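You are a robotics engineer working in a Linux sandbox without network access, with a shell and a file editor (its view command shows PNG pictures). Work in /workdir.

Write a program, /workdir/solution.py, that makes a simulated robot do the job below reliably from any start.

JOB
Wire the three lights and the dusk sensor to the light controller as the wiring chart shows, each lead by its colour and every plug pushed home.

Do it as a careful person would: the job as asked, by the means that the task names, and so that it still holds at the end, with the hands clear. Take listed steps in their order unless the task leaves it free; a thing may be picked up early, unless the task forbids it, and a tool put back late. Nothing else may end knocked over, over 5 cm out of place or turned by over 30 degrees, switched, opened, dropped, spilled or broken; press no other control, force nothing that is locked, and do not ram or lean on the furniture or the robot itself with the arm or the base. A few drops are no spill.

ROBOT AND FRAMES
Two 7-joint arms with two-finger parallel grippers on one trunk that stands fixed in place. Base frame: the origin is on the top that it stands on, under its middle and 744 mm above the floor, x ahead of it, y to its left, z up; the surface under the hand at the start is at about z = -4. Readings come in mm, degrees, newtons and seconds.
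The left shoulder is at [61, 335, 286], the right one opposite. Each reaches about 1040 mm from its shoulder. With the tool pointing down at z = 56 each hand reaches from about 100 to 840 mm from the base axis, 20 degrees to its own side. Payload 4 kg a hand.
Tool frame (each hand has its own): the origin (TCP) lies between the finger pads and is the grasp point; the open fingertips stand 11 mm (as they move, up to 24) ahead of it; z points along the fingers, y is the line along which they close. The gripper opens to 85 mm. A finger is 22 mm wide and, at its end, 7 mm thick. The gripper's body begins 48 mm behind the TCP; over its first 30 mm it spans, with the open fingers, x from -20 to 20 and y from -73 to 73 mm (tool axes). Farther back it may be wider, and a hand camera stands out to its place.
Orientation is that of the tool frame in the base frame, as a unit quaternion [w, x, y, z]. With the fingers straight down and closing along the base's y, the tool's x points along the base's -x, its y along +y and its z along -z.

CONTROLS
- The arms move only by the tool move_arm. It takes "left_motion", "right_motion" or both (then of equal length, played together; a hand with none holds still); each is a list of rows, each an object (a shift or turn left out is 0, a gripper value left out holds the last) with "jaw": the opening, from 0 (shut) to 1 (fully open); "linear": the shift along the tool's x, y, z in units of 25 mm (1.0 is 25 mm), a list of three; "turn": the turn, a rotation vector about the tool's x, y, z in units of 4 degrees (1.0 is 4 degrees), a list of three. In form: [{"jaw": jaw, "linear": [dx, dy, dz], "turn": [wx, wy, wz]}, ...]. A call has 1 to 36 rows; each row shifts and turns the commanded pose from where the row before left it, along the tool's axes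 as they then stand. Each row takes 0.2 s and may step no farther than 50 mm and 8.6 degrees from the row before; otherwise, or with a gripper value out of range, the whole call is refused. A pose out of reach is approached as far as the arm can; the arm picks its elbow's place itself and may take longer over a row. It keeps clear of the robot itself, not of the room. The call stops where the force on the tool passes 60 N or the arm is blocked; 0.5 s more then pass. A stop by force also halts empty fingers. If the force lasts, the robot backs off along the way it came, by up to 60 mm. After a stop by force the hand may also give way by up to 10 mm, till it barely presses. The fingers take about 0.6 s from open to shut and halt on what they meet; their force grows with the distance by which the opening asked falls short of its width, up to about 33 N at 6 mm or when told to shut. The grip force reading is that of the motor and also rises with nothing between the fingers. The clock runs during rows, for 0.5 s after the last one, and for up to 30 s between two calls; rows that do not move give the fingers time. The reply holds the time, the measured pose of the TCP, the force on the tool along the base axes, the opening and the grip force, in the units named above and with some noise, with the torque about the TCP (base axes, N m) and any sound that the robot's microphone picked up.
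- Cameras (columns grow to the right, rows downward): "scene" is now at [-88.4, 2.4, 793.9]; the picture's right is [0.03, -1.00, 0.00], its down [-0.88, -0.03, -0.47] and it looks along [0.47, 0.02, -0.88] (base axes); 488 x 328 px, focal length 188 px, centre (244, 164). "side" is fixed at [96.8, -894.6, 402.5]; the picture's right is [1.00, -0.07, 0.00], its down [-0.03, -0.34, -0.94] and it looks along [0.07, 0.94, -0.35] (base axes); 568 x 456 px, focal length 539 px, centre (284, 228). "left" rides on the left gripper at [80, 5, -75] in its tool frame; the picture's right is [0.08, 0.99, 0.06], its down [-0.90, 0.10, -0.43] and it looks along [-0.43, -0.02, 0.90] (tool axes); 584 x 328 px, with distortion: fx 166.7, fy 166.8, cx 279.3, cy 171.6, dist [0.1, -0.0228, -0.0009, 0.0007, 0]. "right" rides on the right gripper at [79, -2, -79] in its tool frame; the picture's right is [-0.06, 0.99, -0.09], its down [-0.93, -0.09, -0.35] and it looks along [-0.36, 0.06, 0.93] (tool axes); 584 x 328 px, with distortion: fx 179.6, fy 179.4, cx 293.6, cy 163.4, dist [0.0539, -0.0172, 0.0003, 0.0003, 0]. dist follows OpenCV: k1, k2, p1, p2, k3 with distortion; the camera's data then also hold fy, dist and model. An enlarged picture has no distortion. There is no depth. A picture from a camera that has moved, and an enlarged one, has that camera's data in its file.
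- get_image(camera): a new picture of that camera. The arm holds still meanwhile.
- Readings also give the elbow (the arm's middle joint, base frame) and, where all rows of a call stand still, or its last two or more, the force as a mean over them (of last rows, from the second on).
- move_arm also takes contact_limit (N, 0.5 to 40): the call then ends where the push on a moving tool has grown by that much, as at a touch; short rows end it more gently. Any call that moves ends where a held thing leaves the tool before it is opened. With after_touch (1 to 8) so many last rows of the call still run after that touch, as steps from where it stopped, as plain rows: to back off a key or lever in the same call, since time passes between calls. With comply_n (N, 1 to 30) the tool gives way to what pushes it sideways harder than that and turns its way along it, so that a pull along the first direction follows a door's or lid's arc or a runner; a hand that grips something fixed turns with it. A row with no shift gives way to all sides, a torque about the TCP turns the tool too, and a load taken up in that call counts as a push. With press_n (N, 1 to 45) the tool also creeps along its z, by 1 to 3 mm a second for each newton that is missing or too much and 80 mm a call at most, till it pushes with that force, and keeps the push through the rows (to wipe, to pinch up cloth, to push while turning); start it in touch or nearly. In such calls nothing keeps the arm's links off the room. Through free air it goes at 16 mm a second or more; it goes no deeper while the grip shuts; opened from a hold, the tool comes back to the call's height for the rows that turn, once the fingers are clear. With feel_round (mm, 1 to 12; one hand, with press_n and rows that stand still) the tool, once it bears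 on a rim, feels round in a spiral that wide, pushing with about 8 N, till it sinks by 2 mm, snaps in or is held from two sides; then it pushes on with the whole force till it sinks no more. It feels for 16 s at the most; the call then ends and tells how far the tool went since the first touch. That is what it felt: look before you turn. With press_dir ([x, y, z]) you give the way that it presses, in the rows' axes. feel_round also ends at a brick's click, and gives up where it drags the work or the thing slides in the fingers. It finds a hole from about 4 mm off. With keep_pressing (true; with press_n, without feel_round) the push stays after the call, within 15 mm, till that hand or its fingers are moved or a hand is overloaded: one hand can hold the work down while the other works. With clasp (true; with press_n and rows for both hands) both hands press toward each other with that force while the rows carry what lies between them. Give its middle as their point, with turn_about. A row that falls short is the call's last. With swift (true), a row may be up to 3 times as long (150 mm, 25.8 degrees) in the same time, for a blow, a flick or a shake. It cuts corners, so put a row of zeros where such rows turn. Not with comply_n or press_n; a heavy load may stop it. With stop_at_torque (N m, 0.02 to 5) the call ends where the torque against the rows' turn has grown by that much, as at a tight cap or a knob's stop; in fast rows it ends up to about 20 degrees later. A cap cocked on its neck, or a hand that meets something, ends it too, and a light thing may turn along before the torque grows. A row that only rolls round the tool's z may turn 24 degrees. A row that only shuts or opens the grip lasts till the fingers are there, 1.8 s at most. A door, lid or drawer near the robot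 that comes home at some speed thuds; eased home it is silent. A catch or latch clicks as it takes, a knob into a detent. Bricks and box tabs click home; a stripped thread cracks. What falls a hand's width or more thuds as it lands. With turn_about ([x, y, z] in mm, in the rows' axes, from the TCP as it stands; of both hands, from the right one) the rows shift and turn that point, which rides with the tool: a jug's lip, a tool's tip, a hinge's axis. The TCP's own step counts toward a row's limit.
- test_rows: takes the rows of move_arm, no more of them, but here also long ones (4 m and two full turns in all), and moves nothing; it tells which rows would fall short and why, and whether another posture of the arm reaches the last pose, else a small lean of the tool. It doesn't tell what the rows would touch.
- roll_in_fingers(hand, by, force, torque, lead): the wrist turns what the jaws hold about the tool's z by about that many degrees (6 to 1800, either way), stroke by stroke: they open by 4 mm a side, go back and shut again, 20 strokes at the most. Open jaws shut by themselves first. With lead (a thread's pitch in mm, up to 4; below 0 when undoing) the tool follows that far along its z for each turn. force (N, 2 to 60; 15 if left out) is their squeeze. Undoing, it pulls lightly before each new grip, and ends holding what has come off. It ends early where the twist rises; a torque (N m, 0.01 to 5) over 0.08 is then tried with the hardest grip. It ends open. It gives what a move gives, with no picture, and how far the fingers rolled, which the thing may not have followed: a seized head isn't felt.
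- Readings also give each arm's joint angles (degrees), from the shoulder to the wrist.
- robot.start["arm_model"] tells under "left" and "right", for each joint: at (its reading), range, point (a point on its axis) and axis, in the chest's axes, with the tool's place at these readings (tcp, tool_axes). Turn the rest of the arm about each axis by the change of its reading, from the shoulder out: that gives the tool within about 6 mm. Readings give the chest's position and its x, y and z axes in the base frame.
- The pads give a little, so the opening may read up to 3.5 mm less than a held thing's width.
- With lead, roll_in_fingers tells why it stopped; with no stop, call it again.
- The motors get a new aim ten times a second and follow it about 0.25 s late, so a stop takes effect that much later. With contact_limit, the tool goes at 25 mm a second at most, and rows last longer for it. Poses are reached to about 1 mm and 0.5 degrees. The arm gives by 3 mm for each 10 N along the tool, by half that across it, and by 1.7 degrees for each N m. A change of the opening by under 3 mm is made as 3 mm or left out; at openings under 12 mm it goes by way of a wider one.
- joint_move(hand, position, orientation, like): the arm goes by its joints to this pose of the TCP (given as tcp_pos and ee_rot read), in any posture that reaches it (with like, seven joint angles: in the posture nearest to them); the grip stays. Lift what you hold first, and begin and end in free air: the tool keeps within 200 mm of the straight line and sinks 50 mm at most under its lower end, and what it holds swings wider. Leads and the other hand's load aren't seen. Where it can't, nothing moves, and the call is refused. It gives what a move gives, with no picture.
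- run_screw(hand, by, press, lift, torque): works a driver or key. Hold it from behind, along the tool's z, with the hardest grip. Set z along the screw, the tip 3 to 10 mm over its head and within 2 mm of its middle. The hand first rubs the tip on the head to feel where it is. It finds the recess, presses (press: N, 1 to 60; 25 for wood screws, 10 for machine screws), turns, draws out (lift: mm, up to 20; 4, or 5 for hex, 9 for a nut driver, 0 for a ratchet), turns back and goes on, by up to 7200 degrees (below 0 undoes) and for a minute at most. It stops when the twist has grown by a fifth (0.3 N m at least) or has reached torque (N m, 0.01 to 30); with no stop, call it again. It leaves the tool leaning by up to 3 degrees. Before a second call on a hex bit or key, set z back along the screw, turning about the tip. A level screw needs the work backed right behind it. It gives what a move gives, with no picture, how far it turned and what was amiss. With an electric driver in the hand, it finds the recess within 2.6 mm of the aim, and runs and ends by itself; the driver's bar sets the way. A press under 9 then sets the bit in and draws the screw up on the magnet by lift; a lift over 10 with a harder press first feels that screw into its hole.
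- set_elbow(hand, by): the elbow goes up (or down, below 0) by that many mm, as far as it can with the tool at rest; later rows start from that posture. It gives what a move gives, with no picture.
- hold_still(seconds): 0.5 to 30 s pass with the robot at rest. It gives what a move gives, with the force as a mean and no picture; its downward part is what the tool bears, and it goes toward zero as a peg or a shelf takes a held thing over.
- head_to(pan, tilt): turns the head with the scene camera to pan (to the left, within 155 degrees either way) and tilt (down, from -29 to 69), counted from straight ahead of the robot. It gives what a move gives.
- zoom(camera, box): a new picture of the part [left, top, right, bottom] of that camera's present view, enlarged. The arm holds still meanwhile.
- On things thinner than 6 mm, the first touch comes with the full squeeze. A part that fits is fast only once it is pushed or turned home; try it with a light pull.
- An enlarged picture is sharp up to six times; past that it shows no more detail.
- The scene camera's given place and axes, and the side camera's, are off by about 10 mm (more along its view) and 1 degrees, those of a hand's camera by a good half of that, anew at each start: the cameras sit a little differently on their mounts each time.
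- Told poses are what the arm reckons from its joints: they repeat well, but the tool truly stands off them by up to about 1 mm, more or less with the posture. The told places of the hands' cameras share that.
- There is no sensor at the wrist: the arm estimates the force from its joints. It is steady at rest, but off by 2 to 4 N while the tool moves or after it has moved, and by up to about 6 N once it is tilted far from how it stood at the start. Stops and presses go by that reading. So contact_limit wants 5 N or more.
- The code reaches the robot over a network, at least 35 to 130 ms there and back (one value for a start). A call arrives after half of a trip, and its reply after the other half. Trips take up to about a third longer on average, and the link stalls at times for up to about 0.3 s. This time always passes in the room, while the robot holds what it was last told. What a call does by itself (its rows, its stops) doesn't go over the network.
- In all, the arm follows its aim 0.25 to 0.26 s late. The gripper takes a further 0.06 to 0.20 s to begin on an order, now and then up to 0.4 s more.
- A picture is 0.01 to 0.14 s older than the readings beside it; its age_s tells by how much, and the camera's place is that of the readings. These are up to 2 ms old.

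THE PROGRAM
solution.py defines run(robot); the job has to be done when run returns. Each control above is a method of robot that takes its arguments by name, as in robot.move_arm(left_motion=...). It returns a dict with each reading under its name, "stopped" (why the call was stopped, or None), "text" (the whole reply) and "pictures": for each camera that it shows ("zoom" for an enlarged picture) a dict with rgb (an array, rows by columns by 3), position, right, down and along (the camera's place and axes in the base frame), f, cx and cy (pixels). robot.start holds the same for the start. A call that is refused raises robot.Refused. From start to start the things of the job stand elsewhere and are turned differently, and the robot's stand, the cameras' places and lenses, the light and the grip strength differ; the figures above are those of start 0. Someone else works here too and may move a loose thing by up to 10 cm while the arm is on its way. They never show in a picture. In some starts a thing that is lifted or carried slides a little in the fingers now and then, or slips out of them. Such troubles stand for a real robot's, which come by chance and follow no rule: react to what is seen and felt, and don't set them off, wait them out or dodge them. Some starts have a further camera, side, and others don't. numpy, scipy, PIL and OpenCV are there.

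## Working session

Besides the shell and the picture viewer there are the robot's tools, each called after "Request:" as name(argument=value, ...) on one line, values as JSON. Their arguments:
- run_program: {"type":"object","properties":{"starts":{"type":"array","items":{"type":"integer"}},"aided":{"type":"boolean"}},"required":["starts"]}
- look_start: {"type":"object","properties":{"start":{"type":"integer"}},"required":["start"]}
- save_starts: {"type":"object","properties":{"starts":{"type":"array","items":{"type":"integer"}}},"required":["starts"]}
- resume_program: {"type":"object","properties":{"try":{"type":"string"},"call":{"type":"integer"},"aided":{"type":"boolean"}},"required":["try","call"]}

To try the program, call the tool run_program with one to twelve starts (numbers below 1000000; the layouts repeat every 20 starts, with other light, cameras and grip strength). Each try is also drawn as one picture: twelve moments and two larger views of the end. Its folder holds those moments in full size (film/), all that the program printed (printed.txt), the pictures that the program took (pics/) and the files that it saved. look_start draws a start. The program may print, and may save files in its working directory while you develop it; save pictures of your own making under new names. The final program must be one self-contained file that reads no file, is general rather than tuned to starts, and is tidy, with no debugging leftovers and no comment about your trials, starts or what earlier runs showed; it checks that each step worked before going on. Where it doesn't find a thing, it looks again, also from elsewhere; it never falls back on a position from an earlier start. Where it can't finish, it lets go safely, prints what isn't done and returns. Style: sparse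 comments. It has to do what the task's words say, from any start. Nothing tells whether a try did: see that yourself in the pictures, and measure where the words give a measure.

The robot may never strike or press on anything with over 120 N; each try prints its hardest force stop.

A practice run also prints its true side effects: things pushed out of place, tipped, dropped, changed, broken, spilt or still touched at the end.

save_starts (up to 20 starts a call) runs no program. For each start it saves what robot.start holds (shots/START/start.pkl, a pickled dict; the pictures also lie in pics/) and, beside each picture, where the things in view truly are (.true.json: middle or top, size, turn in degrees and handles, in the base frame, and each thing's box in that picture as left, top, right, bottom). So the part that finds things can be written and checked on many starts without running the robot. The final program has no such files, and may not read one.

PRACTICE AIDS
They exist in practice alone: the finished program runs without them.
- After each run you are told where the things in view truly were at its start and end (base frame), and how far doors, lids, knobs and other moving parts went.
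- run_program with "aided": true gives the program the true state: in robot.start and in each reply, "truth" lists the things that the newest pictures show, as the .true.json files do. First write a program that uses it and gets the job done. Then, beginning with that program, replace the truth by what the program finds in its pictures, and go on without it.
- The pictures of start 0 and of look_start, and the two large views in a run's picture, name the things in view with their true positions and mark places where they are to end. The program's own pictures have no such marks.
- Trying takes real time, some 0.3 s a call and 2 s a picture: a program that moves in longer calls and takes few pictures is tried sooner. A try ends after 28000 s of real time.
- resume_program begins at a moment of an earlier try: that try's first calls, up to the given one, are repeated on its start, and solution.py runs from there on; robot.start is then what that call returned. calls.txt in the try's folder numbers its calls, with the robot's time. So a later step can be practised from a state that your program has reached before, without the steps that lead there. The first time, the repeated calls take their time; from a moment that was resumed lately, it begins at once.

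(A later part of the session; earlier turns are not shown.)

View /workdir/dev/sc0.png

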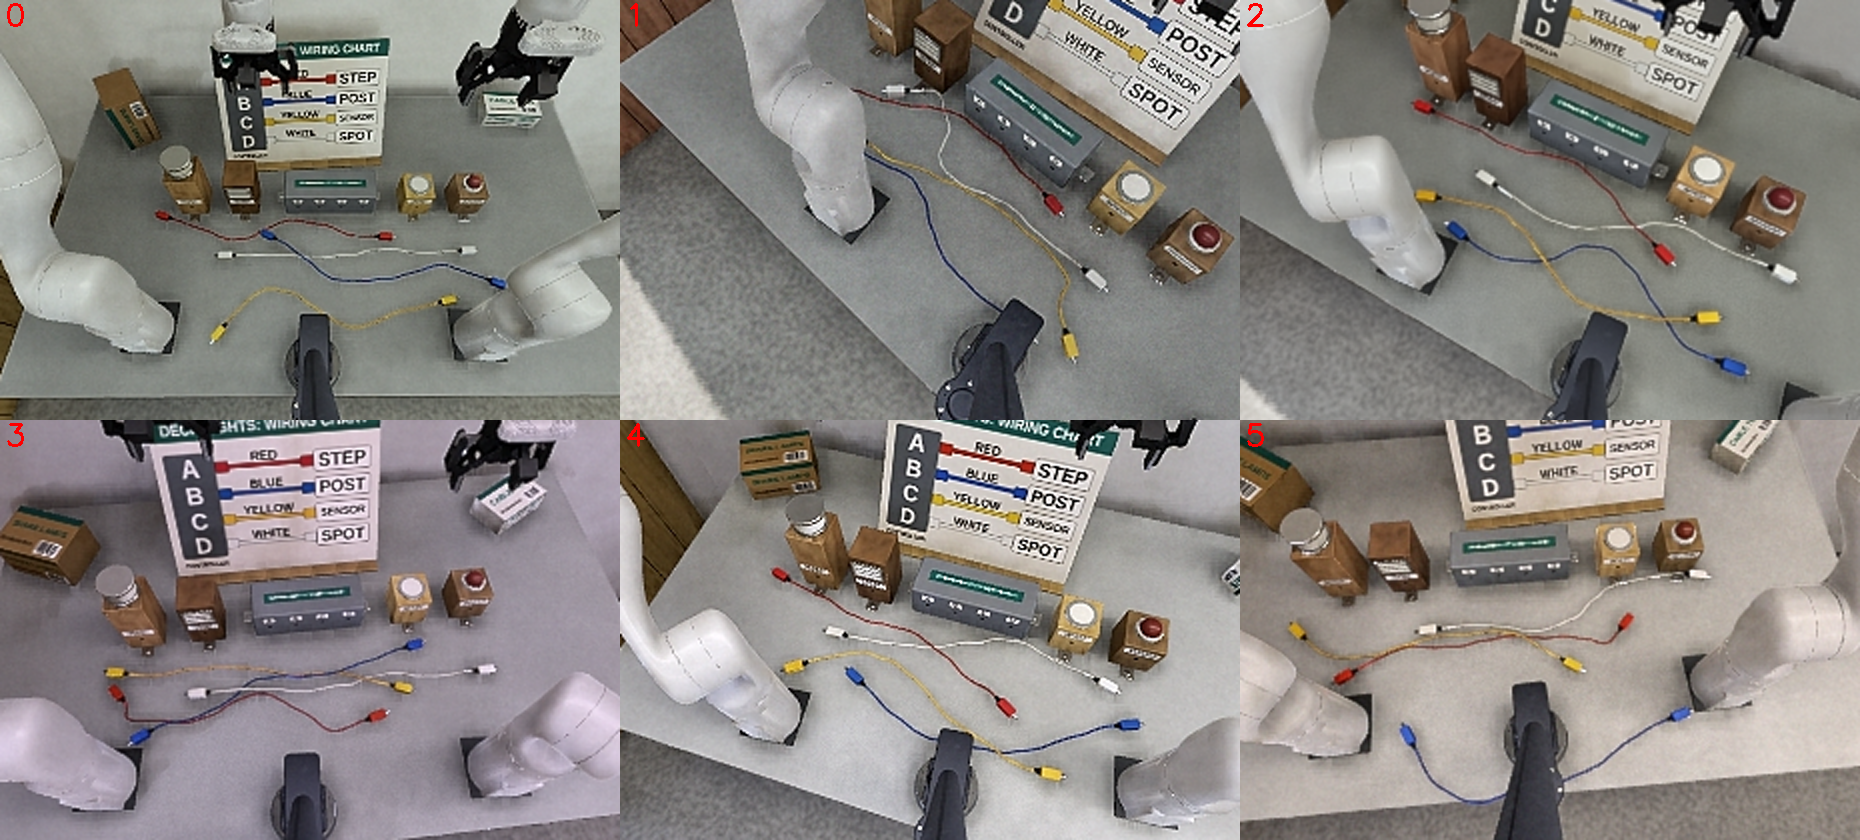

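View /workdir/dev/sc6.png

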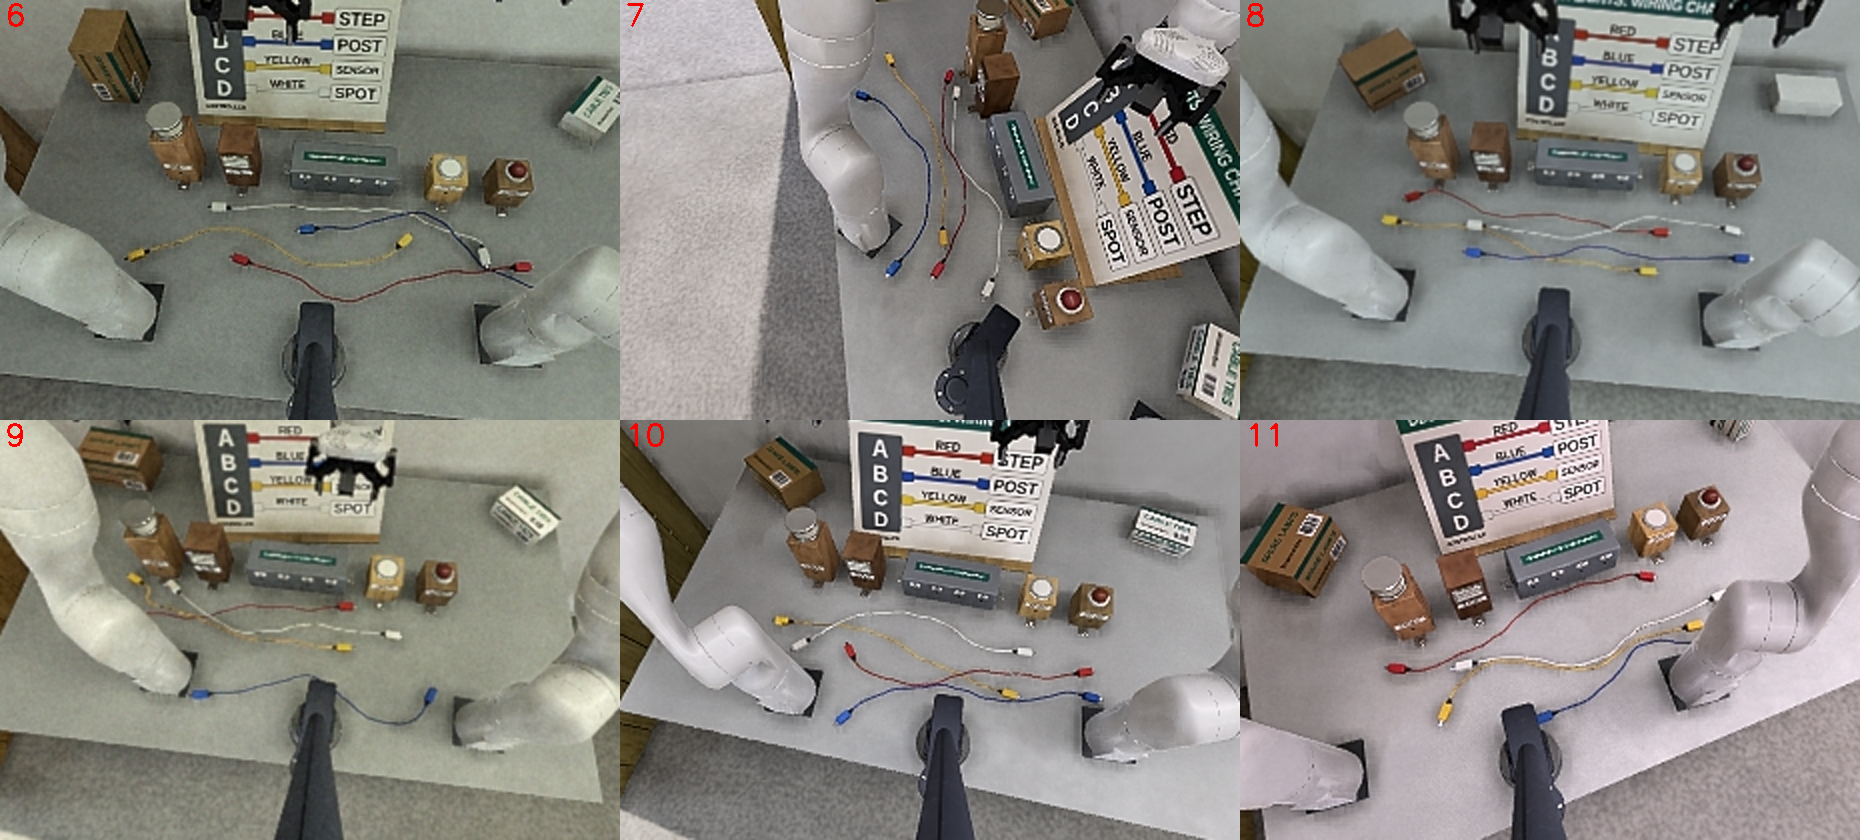

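View /workdir/dev/sc12.png

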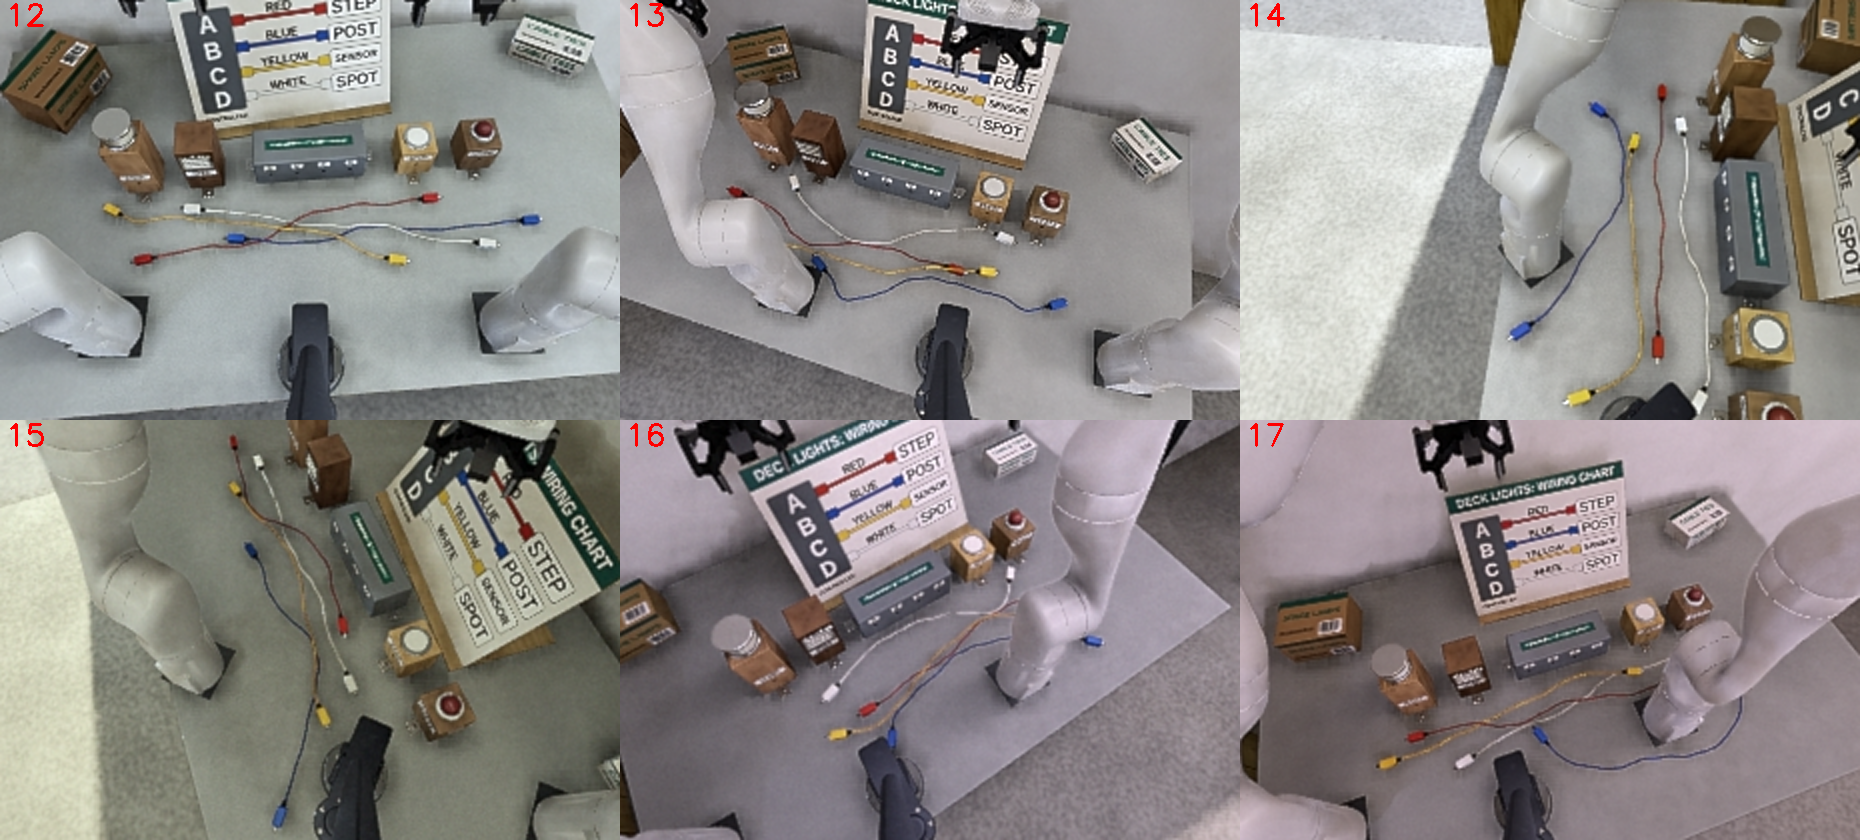

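View /workdir/dev/sc18.png

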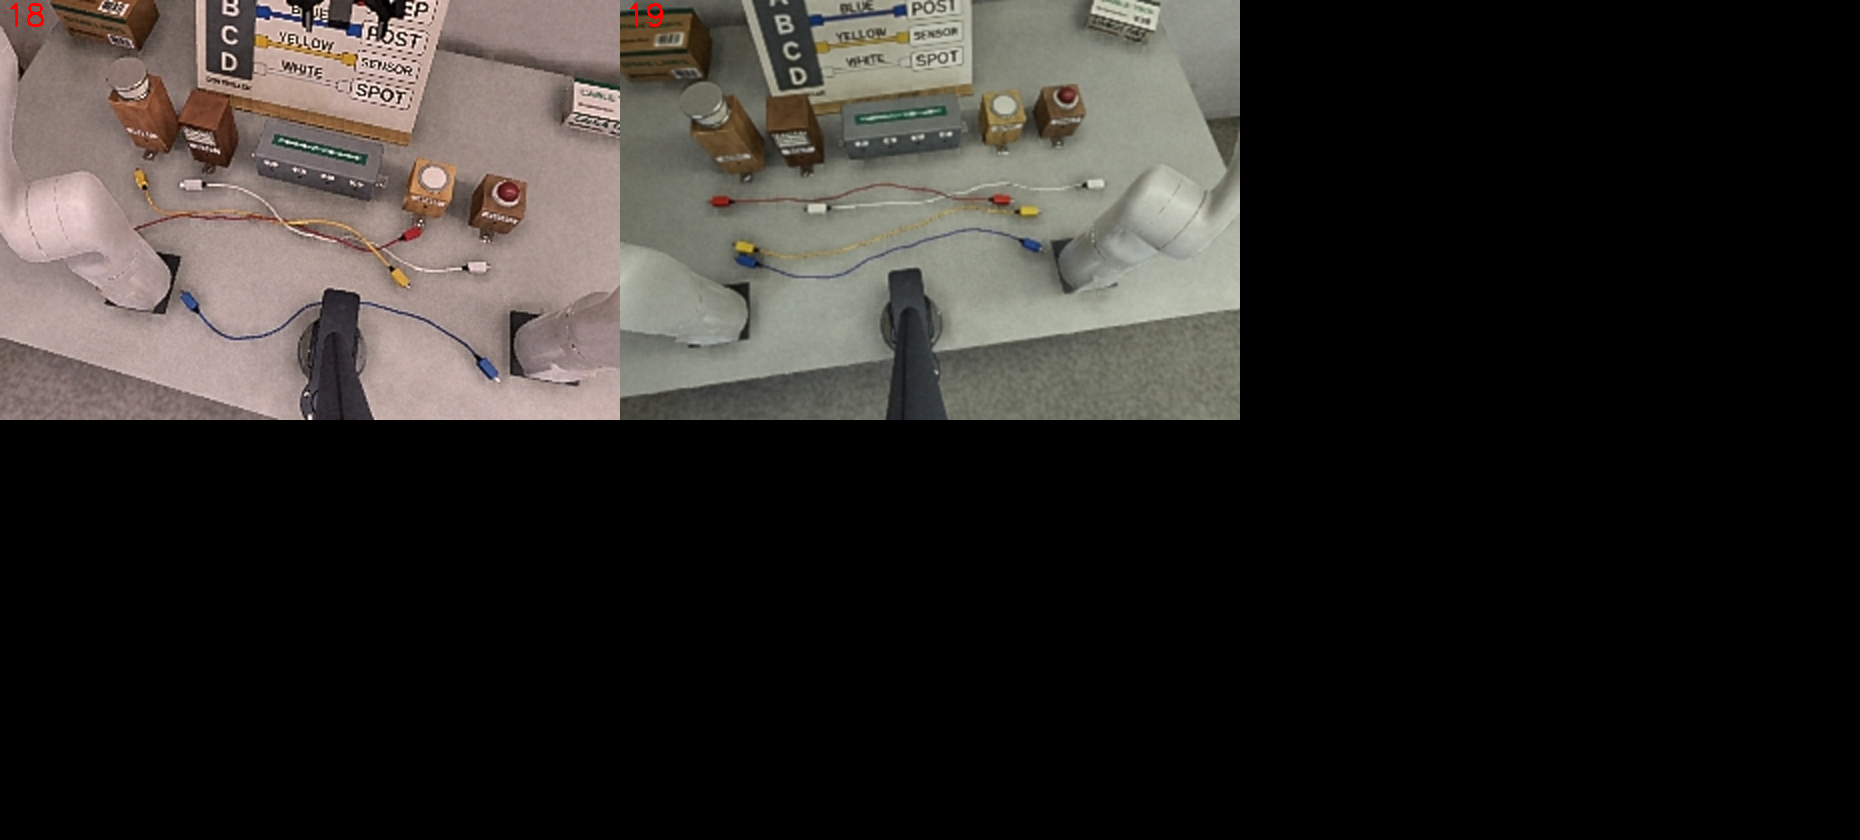

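```bash
cd /workdir; python3 -c "
import json,glob
for i in range(20):
    T={}
    for f in glob.glob(f'shots/{i}/pics/*.true.json'):
        for t in json.load(open(f))['things']:
            T[(t['name'],tuple(t['centre']))]=t
    print('---',i)
    for k in sorted(T):
        t=T[k]
        if 'lead' in t['name']: continue
        print('  ',t['name'],t['centre'],t['size'],t['yaw'],t['tilt'],t['foot_top_z'])
"
```

```text
--- 0
   blue plug [172.0, -397.0, 4.0] [15.0, 15.0, 49.0] -137.0 90 [-4.0, 11.0]
   blue plug [274.0, 108.0, 4.0] [15.0, 15.0, 49.0] -116.0 89 [-4.0, 12.0]
   lamp carton [584.0, 478.0, 72.0] [151.0, 117.0, 85.0] 26.0 90 [-4.0, 147.0]
   red plug [276.0, -163.0, 4.0] [15.0, 15.0, 49.0] -86.0 90 [-4.0, 11.0]
   red plug [318.0, 359.0, 4.0] [15.0, 15.0, 49.0] -97.0 90 [-4.0, 11.0]
   white plug [222.0, 199.0, 4.0] [15.0, 15.0, 49.0] -82.0 90 [-4.0, 11.0]
   white plug [246.0, -346.0, 4.0] [15.0, 15.0, 49.0] -80.0 90 [-4.0, 11.0]
   wiring chart [562.0, 34.0, 122.0] [393.0, 197.0, 252.0] -85.0 0 [-4.0, 248.0]
   yellow plug [54.0, 192.0, 4.0] [15.0, 15.0, 49.0] -62.0 90 [-4.0, 11.0]
   yellow plug [132.0, -284.0, 4.0] [15.0, 15.0, 49.0] -94.0 90 [-4.0, 11.0]
--- 1
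   blue plug [68.0, -19.0, 4.0] [17.0, 17.0, 54.0] -108.0 90 [-4.0, 12.0]
   blue plug [126.0, 504.0, 4.0] [17.0, 17.0, 54.0] -82.0 90 [-4.0, 12.0]
   lamp carton [654.0, 652.0, 78.0] [165.0, 108.0, 88.0] 170.0 90 [-4.0, 161.0]
   red plug [177.0, 568.0, 4.0] [17.0, 17.0, 54.0] 60.0 90 [-4.0, 12.0]
   red plug [272.0, 57.0, 4.0] [17.0, 17.0, 54.0] 162.0 90 [-4.0, 12.0]
   white plug [203.0, -63.0, 4.0] [17.0, 17.0, 54.0] -74.0 90 [-4.0, 12.0]
   white plug [287.0, 407.0, 4.0] [17.0, 17.0, 54.0] -43.0 90 [-4.0, 12.0]
   wiring chart [566.0, 160.0, 134.0] [433.0, 216.0, 277.0] -93.0 0 [-4.0, 272.0]
   yellow plug [92.0, -84.0, 4.0] [17.0, 17.0, 54.0] 173.0 90 [-4.0, 12.0]
   yellow plug [172.0, 404.0, 4.0] [17.0, 17.0, 54.0] -77.0 90 [-4.0, 12.0]
--- 2
   blue plug [102.0, -200.0, 3.0] [17.0, 17.0, 56.0] -97.0 90 [-5.0, 12.0]
   blue plug [131.0, 292.0, 3.0] [17.0, 17.0, 56.0] -93.0 90 [-5.0, 12.0]
   lamp carton [653.0, 651.0, 38.0] [172.0, 117.0, 86.0] -144.0 0 [-5.0, 81.0]
   red plug [233.0, -47.0, 4.0] [17.0, 17.0, 56.0] -116.0 89 [-5.0, 13.0]
   red plug [334.0, 477.0, 3.0] [17.0, 17.0, 56.0] -92.0 90 [-5.0, 12.0]
   white plug [242.0, 293.0, 3.0] [17.0, 17.0, 56.0] 166.0 90 [-5.0, 12.0]
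   white plug [281.0, -239.0, 3.0] [17.0, 17.0, 56.0] -77.0 90 [-5.0, 12.0]
   wiring chart [603.0, 176.0, 126.0] [410.0, 205.0, 262.0] -95.0 0 [-5.0, 257.0]
   yellow plug [159.0, -143.0, 4.0] [17.0, 17.0, 56.0] -63.0 90 [-5.0, 12.0]
   yellow plug [168.0, 373.0, 3.0] [17.0, 17.0, 56.0] -102.0 90 [-5.0, 12.0]
--- 3
   blue plug [134.0, 286.0, 5.0] [16.0, 16.0, 50.0] -60.0 88 [-3.0, 14.0]
   blue plug [298.0, -225.0, 5.0] [16.0, 16.0, 50.0] -156.0 90 [-3.0, 12.0]
   red plug [158.0, -138.0, 5.0] [16.0, 16.0, 50.0] -12.0 90 [-3.0, 12.0]
   red plug [216.0, 342.0, 6.0] [16.0, 16.0, 50.0] 140.0 89 [-3.0, 15.0]
   tie carton [646.0, -487.0, 22.0] [142.0, 86.0, 50.0] -54.0 0 [-3.0, 47.0]
   white plug [211.0, 192.0, 5.0] [16.0, 16.0, 50.0] -87.0 88 [-3.0, 14.0]
   white plug [241.0, -353.0, 5.0] [16.0, 16.0, 50.0] -88.0 90 [-3.0, 12.0]
   wiring chart [572.0, 46.0, 133.0] [426.0, 213.0, 273.0] -86.0 0 [-3.0, 270.0]
   yellow plug [210.0, -190.0, 5.0] [16.0, 16.0, 50.0] -106.0 88 [-3.0, 14.0]
   yellow plug [258.0, 350.0, 5.0] [16.0, 16.0, 50.0] -129.0 90 [-3.0, 12.0]
--- 4
   blue plug [161.0, 208.0, 4.0] [17.0, 17.0, 55.0] -136.0 90 [-4.0, 13.0]
   blue plug [173.0, -303.0, 4.0] [17.0, 17.0, 55.0] -74.0 90 [-4.0, 13.0]
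   lamp carton [625.0, 518.0, 41.0] [160.0, 105.0, 90.0] -67.0 0 [-4.0, 85.0]
   red plug [160.0, -82.0, 4.0] [17.0, 17.0, 55.0] -164.0 90 [-4.0, 13.0]
   red plug [352.0, 429.0, 4.0] [17.0, 17.0, 55.0] -92.0 90 [-4.0, 13.0]
   white plug [240.0, -262.0, 4.0] [17.0, 17.0, 55.0] -66.0 90 [-4.0, 13.0]
   white plug [243.0, 272.0, 4.0] [17.0, 17.0, 55.0] -79.0 90 [-4.0, 13.0]
   wiring chart [553.0, 33.0, 131.0] [421.0, 211.0, 270.0] -96.0 0 [-4.0, 265.0]
   yellow plug [59.0, -170.0, 4.0] [17.0, 17.0, 55.0] -124.0 90 [-4.0, 13.0]
   yellow plug [157.0, 328.0, 4.0] [17.0, 17.0, 55.0] -40.0 90 [-4.0, 13.0]
--- 5
   blue plug [12.0, -253.0, 2.0] [16.0, 16.0, 51.0] -58.0 90 [-6.0, 10.0]
   blue plug [33.0, 216.0, 2.0] [16.0, 16.0, 51.0] -112.0 90 [-6.0, 10.0]
   red plug [150.0, 329.0, 2.0] [16.0, 16.0, 51.0] -7.0 90 [-6.0, 10.0]
   red plug [194.0, -191.0, 2.0] [16.0, 16.0, 51.0] -45.0 88 [-7.0, 11.0]
   white plug [222.0, 177.0, 2.0] [16.0, 16.0, 51.0] -48.0 90 [-6.0, 10.0]
   white plug [274.0, -348.0, 2.0] [16.0, 16.0, 51.0] -102.0 90 [-6.0, 10.0]
   wiring chart [539.0, -111.0, 127.0] [416.0, 208.0, 266.0] -89.0 0 [-6.0, 260.0]
   yellow plug [123.0, -80.0, 2.0] [16.0, 16.0, 51.0] -158.0 90 [-6.0, 10.0]
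   yellow plug [249.0, 419.0, 2.0] [16.0, 16.0, 51.0] -83.0 90 [-6.0, 10.0]
--- 6
   blue plug [124.0, -457.0, 4.0] [15.0, 15.0, 48.0] -13.0 90 [-3.0, 11.0]
   blue plug [239.0, 27.0, 4.0] [15.0, 15.0, 48.0] -148.0 90 [-3.0, 11.0]
   red plug [170.0, 147.0, 4.0] [15.0, 15.0, 48.0] -85.0 90 [-3.0, 11.0]
   red plug [188.0, -374.0, 5.0] [15.0, 15.0, 48.0] -83.0 88 [-4.0, 13.0]
   white plug [205.0, -306.0, 7.0] [15.0, 15.0, 48.0] 97.0 91 [-4.0, 18.0]
   white plug [276.0, 204.0, 4.0] [15.0, 15.0, 48.0] -21.0 90 [-3.0, 11.0]
   wiring chart [579.0, 80.0, 127.0] [409.0, 204.0, 262.0] -89.0 0 [-3.0, 258.0]
   yellow plug [166.0, 343.0, 4.0] [15.0, 15.0, 48.0] -72.0 90 [-3.0, 11.0]
   yellow plug [227.0, -159.0, 4.0] [15.0, 15.0, 48.0] -93.0 90 [-3.0, 11.0]
--- 7
   blue plug [26.0, 231.0, 5.0] [17.0, 17.0, 54.0] -136.0 90 [-4.0, 13.0]
   blue plug [327.0, 592.0, 5.0] [17.0, 17.0, 54.0] -116.0 90 [-4.0, 13.0]
   red plug [80.0, 156.0, 5.0] [17.0, 17.0, 54.0] -14.0 90 [-4.0, 13.0]
   red plug [518.0, 453.0, 5.0] [17.0, 17.0, 54.0] -100.0 90 [-4.0, 13.0]
   white plug [112.0, 51.0, 5.0] [17.0, 17.0, 54.0] -137.0 90 [-4.0, 13.0]
   white plug [486.0, 404.0, 5.0] [17.0, 17.0, 54.0] 65.0 90 [-4.0, 13.0]
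   wiring chart [466.0, -28.0, 135.0] [433.0, 216.0, 277.0] -136.0 0 [-4.0, 273.0]
   yellow plug [143.0, 190.0, 5.0] [17.0, 17.0, 54.0] -151.0 90 [-4.0, 13.0]
   yellow plug [467.0, 616.0, 5.0] [17.0, 17.0, 54.0] -107.0 90 [-4.0, 13.0]
--- 8
   blue plug [160.0, 171.0, 0.0] [16.0, 16.0, 50.0] -118.0 90 [-8.0, 8.0]
   blue plug [190.0, -370.0, 0.0] [16.0, 16.0, 50.0] -66.0 90 [-8.0, 8.0]
   red plug [234.0, -211.0, 0.0] [16.0, 16.0, 50.0] -30.0 90 [-8.0, 8.0]
   red plug [276.0, 322.0, 0.0] [16.0, 16.0, 50.0] -105.0 90 [-8.0, 8.0]
   tie carton [609.0, -559.0, 16.0] [142.0, 78.0, 49.0] -91.0 180 [-8.0, 41.0]
   white plug [220.0, 177.0, 3.0] [16.0, 16.0, 50.0] 178.0 90 [-8.0, 13.0]
   white plug [249.0, -358.0, 0.0] [16.0, 16.0, 50.0] -21.0 90 [-8.0, 8.0]
   wiring chart [543.0, -105.0, 130.0] [432.0, 216.0, 276.0] -93.0 0 [-8.0, 268.0]
   yellow plug [148.0, -181.0, 0.0] [16.0, 16.0, 50.0] -131.0 90 [-8.0, 8.0]
   yellow plug [217.0, 356.0, 0.0] [16.0, 16.0, 50.0] -90.0 90 [-8.0, 8.0]
--- 9
   blue plug [25.0, 250.0, 6.0] [16.0, 16.0, 53.0] -78.0 90 [-2.0, 14.0]
   blue plug [106.0, -231.0, 6.0] [16.0, 16.0, 53.0] -71.0 90 [-2.0, 14.0]
   lamp carton [588.0, 617.0, 43.0] [169.0, 109.0, 90.0] -92.0 0 [-2.0, 88.0]
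   red plug [169.0, 508.0, 6.0] [16.0, 16.0, 53.0] -74.0 90 [-2.0, 14.0]
   red plug [282.0, -26.0, 6.0] [16.0, 16.0, 53.0] -90.0 90 [-2.0, 14.0]
   white plug [228.0, -139.0, 6.0] [16.0, 16.0, 53.0] -129.0 90 [-2.0, 14.0]
   white plug [263.0, 385.0, 6.0] [16.0, 16.0, 53.0] -111.0 90 [-2.0, 14.0]
   wiring chart [546.0, 141.0, 135.0] [427.0, 213.0, 273.0] -80.0 0 [-2.0, 271.0]
   yellow plug [180.0, -34.0, 6.0] [16.0, 16.0, 53.0] -19.0 90 [-2.0, 14.0]
   yellow plug [266.0, 480.0, 7.0] [16.0, 16.0, 53.0] -116.0 89 [-2.0, 15.0]
--- 10
   blue plug [22.0, 213.0, 2.0] [16.0, 16.0, 51.0] -88.0 90 [-6.0, 10.0]
   blue plug [136.0, -299.0, 2.0] [16.0, 16.0, 51.0] -55.0 90 [-6.0, 10.0]
   lamp carton [627.0, 506.0, 36.0] [162.0, 118.0, 84.0] -127.0 0 [-6.0, 78.0]
   red plug [168.0, 231.0, 2.0] [16.0, 16.0, 51.0] -66.0 90 [-6.0, 10.0]
   red plug [189.0, -288.0, 2.0] [16.0, 16.0, 51.0] -93.0 90 [-6.0, 10.0]
   white plug [168.0, 346.0, 2.0] [16.0, 16.0, 51.0] -47.0 90 [-6.0, 10.0]
   white plug [218.0, -154.0, 2.0] [16.0, 16.0, 51.0] -109.0 90 [-6.0, 10.0]
   wiring chart [545.0, 58.0, 137.0] [449.0, 224.0, 287.0] -90.0 0 [-6.0, 281.0]
   yellow plug [119.0, -127.0, 2.0] [16.0, 16.0, 51.0] -157.0 90 [-6.0, 10.0]
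   yellow plug [220.0, 404.0, 2.0] [16.0, 16.0, 51.0] -73.0 90 [-6.0, 10.0]
--- 11
   blue plug [66.0, -42.0, 0.0] [16.0, 16.0, 51.0] -87.0 90 [-8.0, 8.0]
   blue plug [164.0, -556.0, 0.0] [16.0, 16.0, 51.0] -48.0 90 [-8.0, 8.0]
   red plug [229.0, 203.0, 0.0] [16.0, 16.0, 51.0] -71.0 90 [-8.0, 8.0]
   red plug [293.0, -323.0, 0.0] [16.0, 16.0, 51.0] 119.0 90 [-8.0, 8.0]
   tie carton [638.0, -666.0, 57.0] [130.0, 80.0, 52.0] 154.0 90 [-8.0, 122.0]
   white plug [201.0, 79.0, 0.0] [16.0, 16.0, 51.0] -101.0 90 [-8.0, 8.0]
   white plug [212.0, -449.0, 0.0] [16.0, 16.0, 51.0] -71.0 90 [-8.0, 8.0]
   wiring chart [543.0, -114.0, 117.0] [393.0, 196.0, 251.0] -87.0 0 [-8.0, 243.0]
   yellow plug [123.0, 130.0, 0.0] [16.0, 16.0, 51.0] -73.0 90 [-8.0, 8.0]
   yellow plug [163.0, -374.0, 0.0] [16.0, 16.0, 51.0] -93.0 90 [-8.0, 8.0]
--- 12
   blue plug [219.0, 134.0, 1.0] [15.0, 15.0, 49.0] -95.0 90 [-7.0, 8.0]
   blue plug [249.0, -408.0, 1.0] [15.0, 15.0, 49.0] -79.0 90 [-7.0, 8.0]
   red plug [181.0, 299.0, 1.0] [15.0, 15.0, 49.0] -39.0 90 [-7.0, 8.0]
   red plug [297.0, -229.0, 1.0] [15.0, 15.0, 49.0] -72.0 90 [-7.0, 8.0]
   white plug [204.0, -320.0, 1.0] [15.0, 15.0, 49.0] 155.0 90 [-7.0, 8.0]
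   white plug [281.0, 220.0, 1.0] [15.0, 15.0, 49.0] 32.0 90 [-7.0, 8.0]
   wiring chart [564.0, 38.0, 121.0] [399.0, 200.0, 255.0] -80.0 0 [-7.0, 249.0]
   yellow plug [176.0, -156.0, 1.0] [15.0, 15.0, 49.0] -164.0 90 [-7.0, 8.0]
   yellow plug [279.0, 371.0, 1.0] [15.0, 15.0, 49.0] -115.0 89 [-7.0, 9.0]
--- 13
   blue plug [124.0, 293.0, 2.0] [17.0, 17.0, 54.0] -175.0 90 [-7.0, 10.0]
   blue plug [148.0, -204.0, 2.0] [17.0, 17.0, 54.0] -103.0 90 [-7.0, 10.0]
   lamp carton [634.0, 625.0, 36.0] [152.0, 118.0, 86.0] -58.0 0 [-7.0, 79.0]
   red plug [174.0, 9.0, 2.0] [17.0, 17.0, 54.0] 162.0 90 [-7.0, 10.0]
   red plug [246.0, 538.0, 2.0] [17.0, 17.0, 54.0] -123.0 90 [-7.0, 10.0]
   white plug [268.0, -82.0, 2.0] [17.0, 17.0, 54.0] -68.0 90 [-7.0, 10.0]
   white plug [299.0, 417.0, 2.0] [17.0, 17.0, 54.0] -155.0 90 [-7.0, 10.0]
   wiring chart [583.0, 104.0, 131.0] [430.0, 215.0, 275.0] -95.0 0 [-7.0, 268.0]
   yellow plug [145.0, 490.0, 2.0] [17.0, 17.0, 54.0] -47.0 90 [-7.0, 10.0]
   yellow plug [182.0, -55.0, 5.0] [17.0, 17.0, 54.0] -78.0 80 [-8.0, 18.0]
--- 14
   blue plug [-44.0, 232.0, 3.0] [17.0, 17.0, 55.0] -172.0 90 [-6.0, 11.0]
   blue plug [368.0, 509.0, 3.0] [17.0, 17.0, 55.0] -128.0 90 [-6.0, 11.0]
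   red plug [120.0, 71.0, 3.0] [17.0, 17.0, 55.0] -126.0 90 [-6.0, 11.0]
   red plug [510.0, 460.0, 3.0] [17.0, 17.0, 55.0] -130.0 90 [-6.0, 11.0]
   white plug [110.0, -28.0, 3.0] [17.0, 17.0, 55.0] 84.0 90 [-6.0, 11.0]
   white plug [477.0, 369.0, 3.0] [17.0, 17.0, 55.0] -131.0 90 [-6.0, 11.0]
   wiring chart [608.0, 53.0, 135.0] [438.0, 219.0, 281.0] -135.0 0 [-6.0, 275.0]
   yellow plug [-32.0, 92.0, 3.0] [17.0, 17.0, 55.0] -175.0 90 [-6.0, 11.0]
   yellow plug [370.0, 399.0, 3.0] [17.0, 17.0, 55.0] -157.0 90 [-6.0, 11.0]
--- 15
   blue plug [-108.0, 84.0, 6.0] [15.0, 15.0, 50.0] -89.0 90 [-2.0, 14.0]
   blue plug [319.0, 353.0, 6.0] [15.0, 15.0, 50.0] -158.0 90 [-2.0, 14.0]
   red plug [239.0, 118.0, 6.0] [15.0, 15.0, 50.0] -118.0 90 [-2.0, 14.0]
   red plug [563.0, 521.0, 6.0] [15.0, 15.0, 50.0] -90.0 90 [-2.0, 14.0]
   white plug [141.0, 63.0, 6.0] [15.0, 15.0, 50.0] -129.0 90 [-2.0, 14.0]
   white plug [533.0, 442.0, 6.0] [15.0, 15.0, 50.0] -137.0 90 [-2.0, 14.0]
   wiring chart [463.0, -40.0, 132.0] [419.0, 209.0, 268.0] -141.0 0 [-2.0, 266.0]
   yellow plug [67.0, 84.0, 6.0] [15.0, 15.0, 50.0] 174.0 90 [-2.0, 14.0]
   yellow plug [445.0, 456.0, 6.0] [15.0, 15.0, 50.0] -74.0 90 [-2.0, 14.0]
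--- 16
   blue plug [41.0, -523.0, 5.0] [17.0, 17.0, 55.0] -82.0 90 [-3.0, 14.0]
   blue plug [81.0, -36.0, 5.0] [17.0, 17.0, 55.0] -72.0 90 [-3.0, 14.0]
   red plug [159.0, -21.0, 5.0] [17.0, 17.0, 55.0] -91.0 90 [-3.0, 14.0]
   red plug [181.0, -562.0, 5.0] [17.0, 17.0, 55.0] 114.0 90 [-3.0, 14.0]
   tie carton [613.0, -701.0, 21.0] [138.0, 74.0, 50.0] -88.0 0 [-3.0, 46.0]
   white plug [231.0, 32.0, 5.0] [17.0, 17.0, 55.0] -72.0 90 [-3.0, 14.0]
   white plug [283.0, -470.0, 5.0] [17.0, 17.0, 55.0] -85.0 90 [-3.0, 14.0]
   wiring chart [544.0, -242.0, 139.0] [446.0, 223.0, 286.0] -86.0 0 [-3.0, 282.0]
   yellow plug [143.0, 53.0, 5.0] [17.0, 17.0, 55.0] -59.0 90 [-3.0, 14.0]
   yellow plug [162.0, -469.0, 5.0] [17.0, 17.0, 55.0] -142.0 90 [-3.0, 14.0]
--- 17
   blue plug [80.0, -520.0, 7.0] [16.0, 16.0, 50.0] -49.0 90 [-1.0, 14.0]
   blue plug [111.0, -72.0, 7.0] [16.0, 16.0, 50.0] -135.0 90 [-1.0, 14.0]
   red plug [128.0, -370.0, 7.0] [16.0, 16.0, 50.0] 176.0 90 [-1.0, 14.0]
   red plug [192.0, 169.0, 7.0] [16.0, 16.0, 50.0] -71.0 90 [-1.0, 14.0]
   white plug [111.0, 86.0, 7.0] [16.0, 16.0, 50.0] 171.0 90 [-1.0, 14.0]
   white plug [180.0, -453.0, 7.0] [16.0, 16.0, 50.0] -91.0 90 [-1.0, 14.0]
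   wiring chart [502.0, -221.0, 125.0] [394.0, 197.0, 252.0] -92.0 0 [-1.0, 251.0]
   yellow plug [159.0, 229.0, 7.0] [16.0, 16.0, 50.0] -14.0 90 [-1.0, 14.0]
   yellow plug [177.0, -311.0, 9.0] [16.0, 16.0, 50.0] 166.0 90 [-1.0, 20.0]
--- 18
   blue plug [16.0, -243.0, 0.0] [16.0, 16.0, 51.0] -107.0 90 [-8.0, 8.0]
   blue plug [40.0, 245.0, 0.0] [16.0, 16.0, 51.0] -94.0 90 [-8.0, 8.0]
   lamp carton [606.0, 570.0, 38.0] [166.0, 106.0, 90.0] -96.0 0 [-8.0, 83.0]
   red plug [221.0, -108.0, 0.0] [16.0, 16.0, 51.0] -57.0 89 [-8.0, 9.0]
   white plug [179.0, -222.0, 0.0] [16.0, 16.0, 51.0] -136.0 90 [-8.0, 8.0]
   white plug [252.0, 296.0, 0.0] [16.0, 16.0, 51.0] -158.0 90 [-8.0, 8.0]
   wiring chart [531.0, 120.0, 132.0] [437.0, 219.0, 280.0] -95.0 0 [-8.0, 272.0]
   yellow plug [139.0, -95.0, 1.0] [16.0, 16.0, 51.0] -130.0 88 [-8.0, 10.0]
   yellow plug [247.0, 395.0, 0.0] [16.0, 16.0, 51.0] -174.0 90 [-8.0, 8.0]
--- 19
   blue plug [110.0, -242.0, 7.0] [17.0, 17.0, 53.0] -106.0 90 [-1.0, 16.0]
   blue plug [151.0, 283.0, 7.0] [17.0, 17.0, 53.0] -63.0 90 [-1.0, 16.0]
   red plug [208.0, -204.0, 7.0] [17.0, 17.0, 53.0] -102.0 90 [-1.0, 16.0]
   red plug [278.0, 335.0, 7.0] [17.0, 17.0, 53.0] -87.0 90 [-1.0, 16.0]
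   tie carton [619.0, -573.0, 23.0] [146.0, 87.0, 48.0] -118.0 0 [-1.0, 47.0]
   white plug [215.0, -395.0, 7.0] [17.0, 17.0, 53.0] -93.0 90 [-1.0, 16.0]
   white plug [238.0, 152.0, 7.0] [17.0, 17.0, 53.0] -92.0 90 [-1.0, 16.0]
   wiring chart [564.0, 18.0, 135.0] [423.0, 212.0, 271.0] -89.0 0 [-1.0, 270.0]
   yellow plug [176.0, -251.0, 7.0] [17.0, 17.0, 53.0] -109.0 90 [-1.0, 16.0]
   yellow plug [178.0, 287.0, 7.0] [17.0, 17.0, 53.0] -69.0 90 [-1.0, 16.0]
```

```bash
cd /workdir; cat > dev/base.py <<'EOF'
import numpy as np, cv2, pickle, time
from scipy.spatial.transform import Rotation as Rot

def quat_R(q):
    return Rot.from_quat([q[1], q[2], q[3], q[0]]).as_matrix()
def R_quat(R):
    x, y, z, w = Rot.from_matrix(R).as_quat()
    return [float(w), float(x), float(y), float(z)]
def Rz(a): return Rot.from_euler('z', a, degrees=True).as_matrix()
def Ry(a): return Rot.from_euler('y', a, degrees=True).as_matrix()
def Rx(a): return Rot.from_euler('x', a, degrees=True).as_matrix()
DOWN = np.diag([-1., 1, -1])

class Bot:
    def __init__(s, robot):
        s.r = robot; s.st = robot.start
    def pose(s, h):
        return np.array(s.st[h+'_tcp_pos'], float), quat_R(s.st[h+'_ee_rot'])
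    def rows(s, p0, R0, p1, R1, step=40, ang=8, jaw=None):
        rv = Rot.from_matrix(R0.T @ R1).as_rotvec()
        n = int(max(1, np.ceil(np.linalg.norm(p1-p0)/step), np.ceil(np.degrees(np.linalg.norm(rv))/ang)))
        out = []
        for i in range(n):
            Ri = R0 @ Rot.from_rotvec(rv*i/n).as_matrix()
            row = {'linear': list(map(float, Ri.T @ (p1-p0)/n/25)), 'turn': list(map(float, np.degrees(rv)/n/4))}
            if jaw is not None: row['jaw'] = jaw
            out.append(row)
        return out
    def go(s, h, p, R=None, step=40, ang=8, jaw=None, **kw):
        p0, R0 = s.pose(h)
        rows = s.rows(p0, R0, np.array(p, float), R0 if R is None else R, step, ang, jaw)
        for i in range(0, len(rows), 36):
            s.st = s.r.move_arm(**{h+'_motion': rows[i:i+36]}, **kw)
            if s.st['stopped']: print('stopped', s.st['stopped']); break
        return s.st
EOF
cat dev/base.py > solution.py; cat >> solution.py <<'EOF'
def run(robot):
    b = Bot(robot)
    t=time.time()
    r = robot.zoom(camera='side', box=[330,130,568,410]); print(r['text'], time.time()-t)
    print({k:(v if k!='rgb' else v.shape) for k,v in r['pictures']['zoom'].items()})
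    r = robot.zoom(camera='side', box=[300,360,400,440])
    r = robot.zoom(camera='side', box=[100,100,350,400])
    r = robot.zoom(camera='scene', box=[160,125,340,180])
    r = robot.zoom(camera='scene', box=[220,130,301,184])
    print({k:(v if k!='rgb' else v.shape) for k,v in r['pictures']['zoom'].items()})
    t=time.time()
    r = b.go('left',[300,350,300]); print(r['text'], list(r.keys()), list(r['pictures']), time.time()-t)
    r = b.go('right',[280,-40,200]); 
    r = b.go('right',[280,-40,60]); print(r['text'])
    r = robot.get_image(camera='right')
    r = robot.zoom(camera='right', box=[150,100,440,263])
    r = robot.get_image(camera='scene')
    r = robot.get_image(camera='side')
    r = robot.zoom(camera='side', box=[260,80,480,300])
    print(r.get('truth'))
    r = robot.test_rows(right_motion=[{'linear':[8,0,0]},{'linear':[4,0,0]},{'turn':[0,0,30]},{'turn':[0,0,30]},{'linear':[0,-12,0]}]); print(r)
EOF
```

```text
(no output)
```

Request:
run_program(starts=[0], aided=true)

```text
start 0: the program ran to its end; ended at 11 s after 14 calls; force stops 0; side effects: none; picture: runs/002_start0/film.png
truly, at the start (base frame, mm): red lead middle [291.0, 100.0, -1.0]; red plug middle [318.0, 359.0, 4.0], turned -97.0 degrees; red plug middle [276.0, -163.0, 4.0], turned -86.0 degrees; blue lead middle [199.0, -138.0, 0.0]; blue plug middle [274.0, 108.0, 4.0], turned -116.0 degrees; blue plug middle [172.0, -397.0, 4.0], turned -137.0 degrees; yellow lead middle [110.0, -30.0, -1.0]; yellow plug middle [54.0, 192.0, 4.0], turned -62.0 degrees; yellow plug middle [132.0, -284.0, 4.0], turned -94.0 degrees; white lead middle [234.0, -74.0, -1.0]; white plug middle [222.0, 199.0, 4.0], turned -82.0 degrees; white plug middle [246.0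, -346.0, 4.0], turned -80.0 degrees; wiring chart middle [562.0, 34.0, 122.0], turned -85.0 degrees; lamp carton middle [584.0, 478.0, 72.0], turned 26.0 degrees
truly, at the end (base frame, mm): red lead middle [291.0, 100.0, -1.0]; red plug middle [318.0, 359.0, 4.0], turned -97.0 degrees; red plug middle [276.0, -163.0, 4.0], turned -86.0 degrees; blue lead middle [199.0, -138.0, 0.0]; blue plug middle [274.0, 108.0, 4.0], turned -116.0 degrees; blue plug middle [172.0, -397.0, 4.0], turned -137.0 degrees; yellow lead middle [110.0, -30.0, -1.0]; yellow plug middle [54.0, 192.0, 4.0], turned -62.0 degrees; yellow plug middle [132.0, -284.0, 4.0], turned -94.0 degrees; white lead middle [234.0, -74.0, -1.0]; white plug middle [222.0, 199.0, 4.0], turned -82.0 degrees; white plug middle [246.0, -346.0, 4.0], turned -80.0 degrees; wiring chart middle [562.0, 34.0, 122.0], turned -85.0 degrees; lamp carton middle [584.0, 478.0, 72.0], turned 26.0 degrees
ilt': 90, 'foot_top_z': [-4.0, 147.0]}]
{'stopped': None, 'text': "right hand would fall short: row 2, 3, 4, 5 (row 2: the arm would meet the robot's body; short by 86.0 mm and 0.0 degrees; another posture of the arm reaches the last pose)", 'right hand would fall short': "row 2, 3, 4, 5 (row 2: the arm would meet the robot's body; short by 86.0 mm and 0.0 degrees; another posture of the arm reaches the last pose)", 'truth': [{'name': 'red lead', 'centre': [291.0, 100.0, -1.0], 'corners': [[276.0, -140.0, 4.0], [311.0, 337.0, 4.0], [311.0, 337.0, 4.0], [276.0, -140.0, 4.0]], 'top_z': 4.0}, {'name': 'red plug', 'centre': [318.0, 359.0, 4.0], 'size': [15.0, 15.0, 49.0], 'yaw': -97.0, 'tilt': 90, 'foot_top_z': [-4.0, 11.0]}, {'name': 'red plug', 'centre': [276.0, -163.0, 4.0], 'size': [15.0, 15.0, 49.0], 'yaw': -86.0, 'tilt':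 90, 'foot_top_z': [-4.0, 11.0]}, {'name': 'blue lead', 'centre': [199.0, -138.0, 0.0], 'corners': [[264.0, 88.0, 4.0], [264.0, 88.0, 4.0], [180.0, -376.0, 4.0], [180.0, -376.0, 4.0]], 'top_z': 5.0}, {'name': 'blue plug', 'centre': [274.0, 108.0, 4.0], 'size': [15.0, 15.0, 49.0], 'yaw': -116.0, 'tilt': 89, 'foot_top_z': [-4.0, 12.0]}, {'name': 'blue plug', 'centre': [172.0, -397.0, 4.0], 'size': [15.0, 15.0, 49.0], 'yaw': -137.0, 'tilt': 90, 'foot_top_z': [-4.0, 11.0]}, {'name': 'yellow lead', 'centre': [110.0, -30.0, -1.0], 'corners': [[125.0, 138.0, -2.0], [73.0, 179.0, 4.0], [126.0, -263.0, 4.0], [126.0, -263.0, 4.0]], 'top_z': 4.0}, {'name': 'yellow plug', 'centre': [54.0, 192.0, 4.0], 'size': [15.0, 15.0, 49.0], 'yaw': -62.0, 'tilt': 90, 'foot_top_z': [-4.0, 11.0]}, {'name': 'yellow plug', 'centre': [132.0, -284.0, 4.0], 'size': [15.0, 15.0, 49.0], 'yaw': -94.0, 'tilt': 90, 'foot_top_z': [-4.0, 11.0]}, {'name': 'white lead', 'centre': [234.0, -74.0, -1.0], 'corners': [[245.0, -323.0, 4.0], [223.0, 176.0, 4.0], [223.0, 176.0, 4.0], [245.0, -323.0, 4.0]], 'top_z': 4.0}, {'name': 'white plug', 'centre': [222.0, 199.0, 4.0], 'size': [15.0, 15.0, 49.0], 'yaw': -82.0, 'tilt': 90, 'foot_top_z': [-4.0, 11.0]}, {'name': 'white plug', 'centre': [246.0, -346.0, 4.0], 'size': [15.0, 15.0, 49.0], 'yaw': -80.0, 'tilt': 90, 'foot_top_z': [-4.0, 11.0]}, {'name': 'wiring chart', 'centre': [562.0, 34.0, 122.0], 'size': [393.0, 197.0, 252.0], 'yaw': -85.0, 'tilt': 0, 'foot_top_z': [-4.0, 248.0]}, {'name': 'lamp carton', 'centre': [584.0, 478.0, 72.0], 'size': [151.0, 117.0, 85.0], 'yaw': 26.0, 'tilt': 90, 'foot_top_z': [-4.0, 147.0]}], 'pictures': {}}
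```

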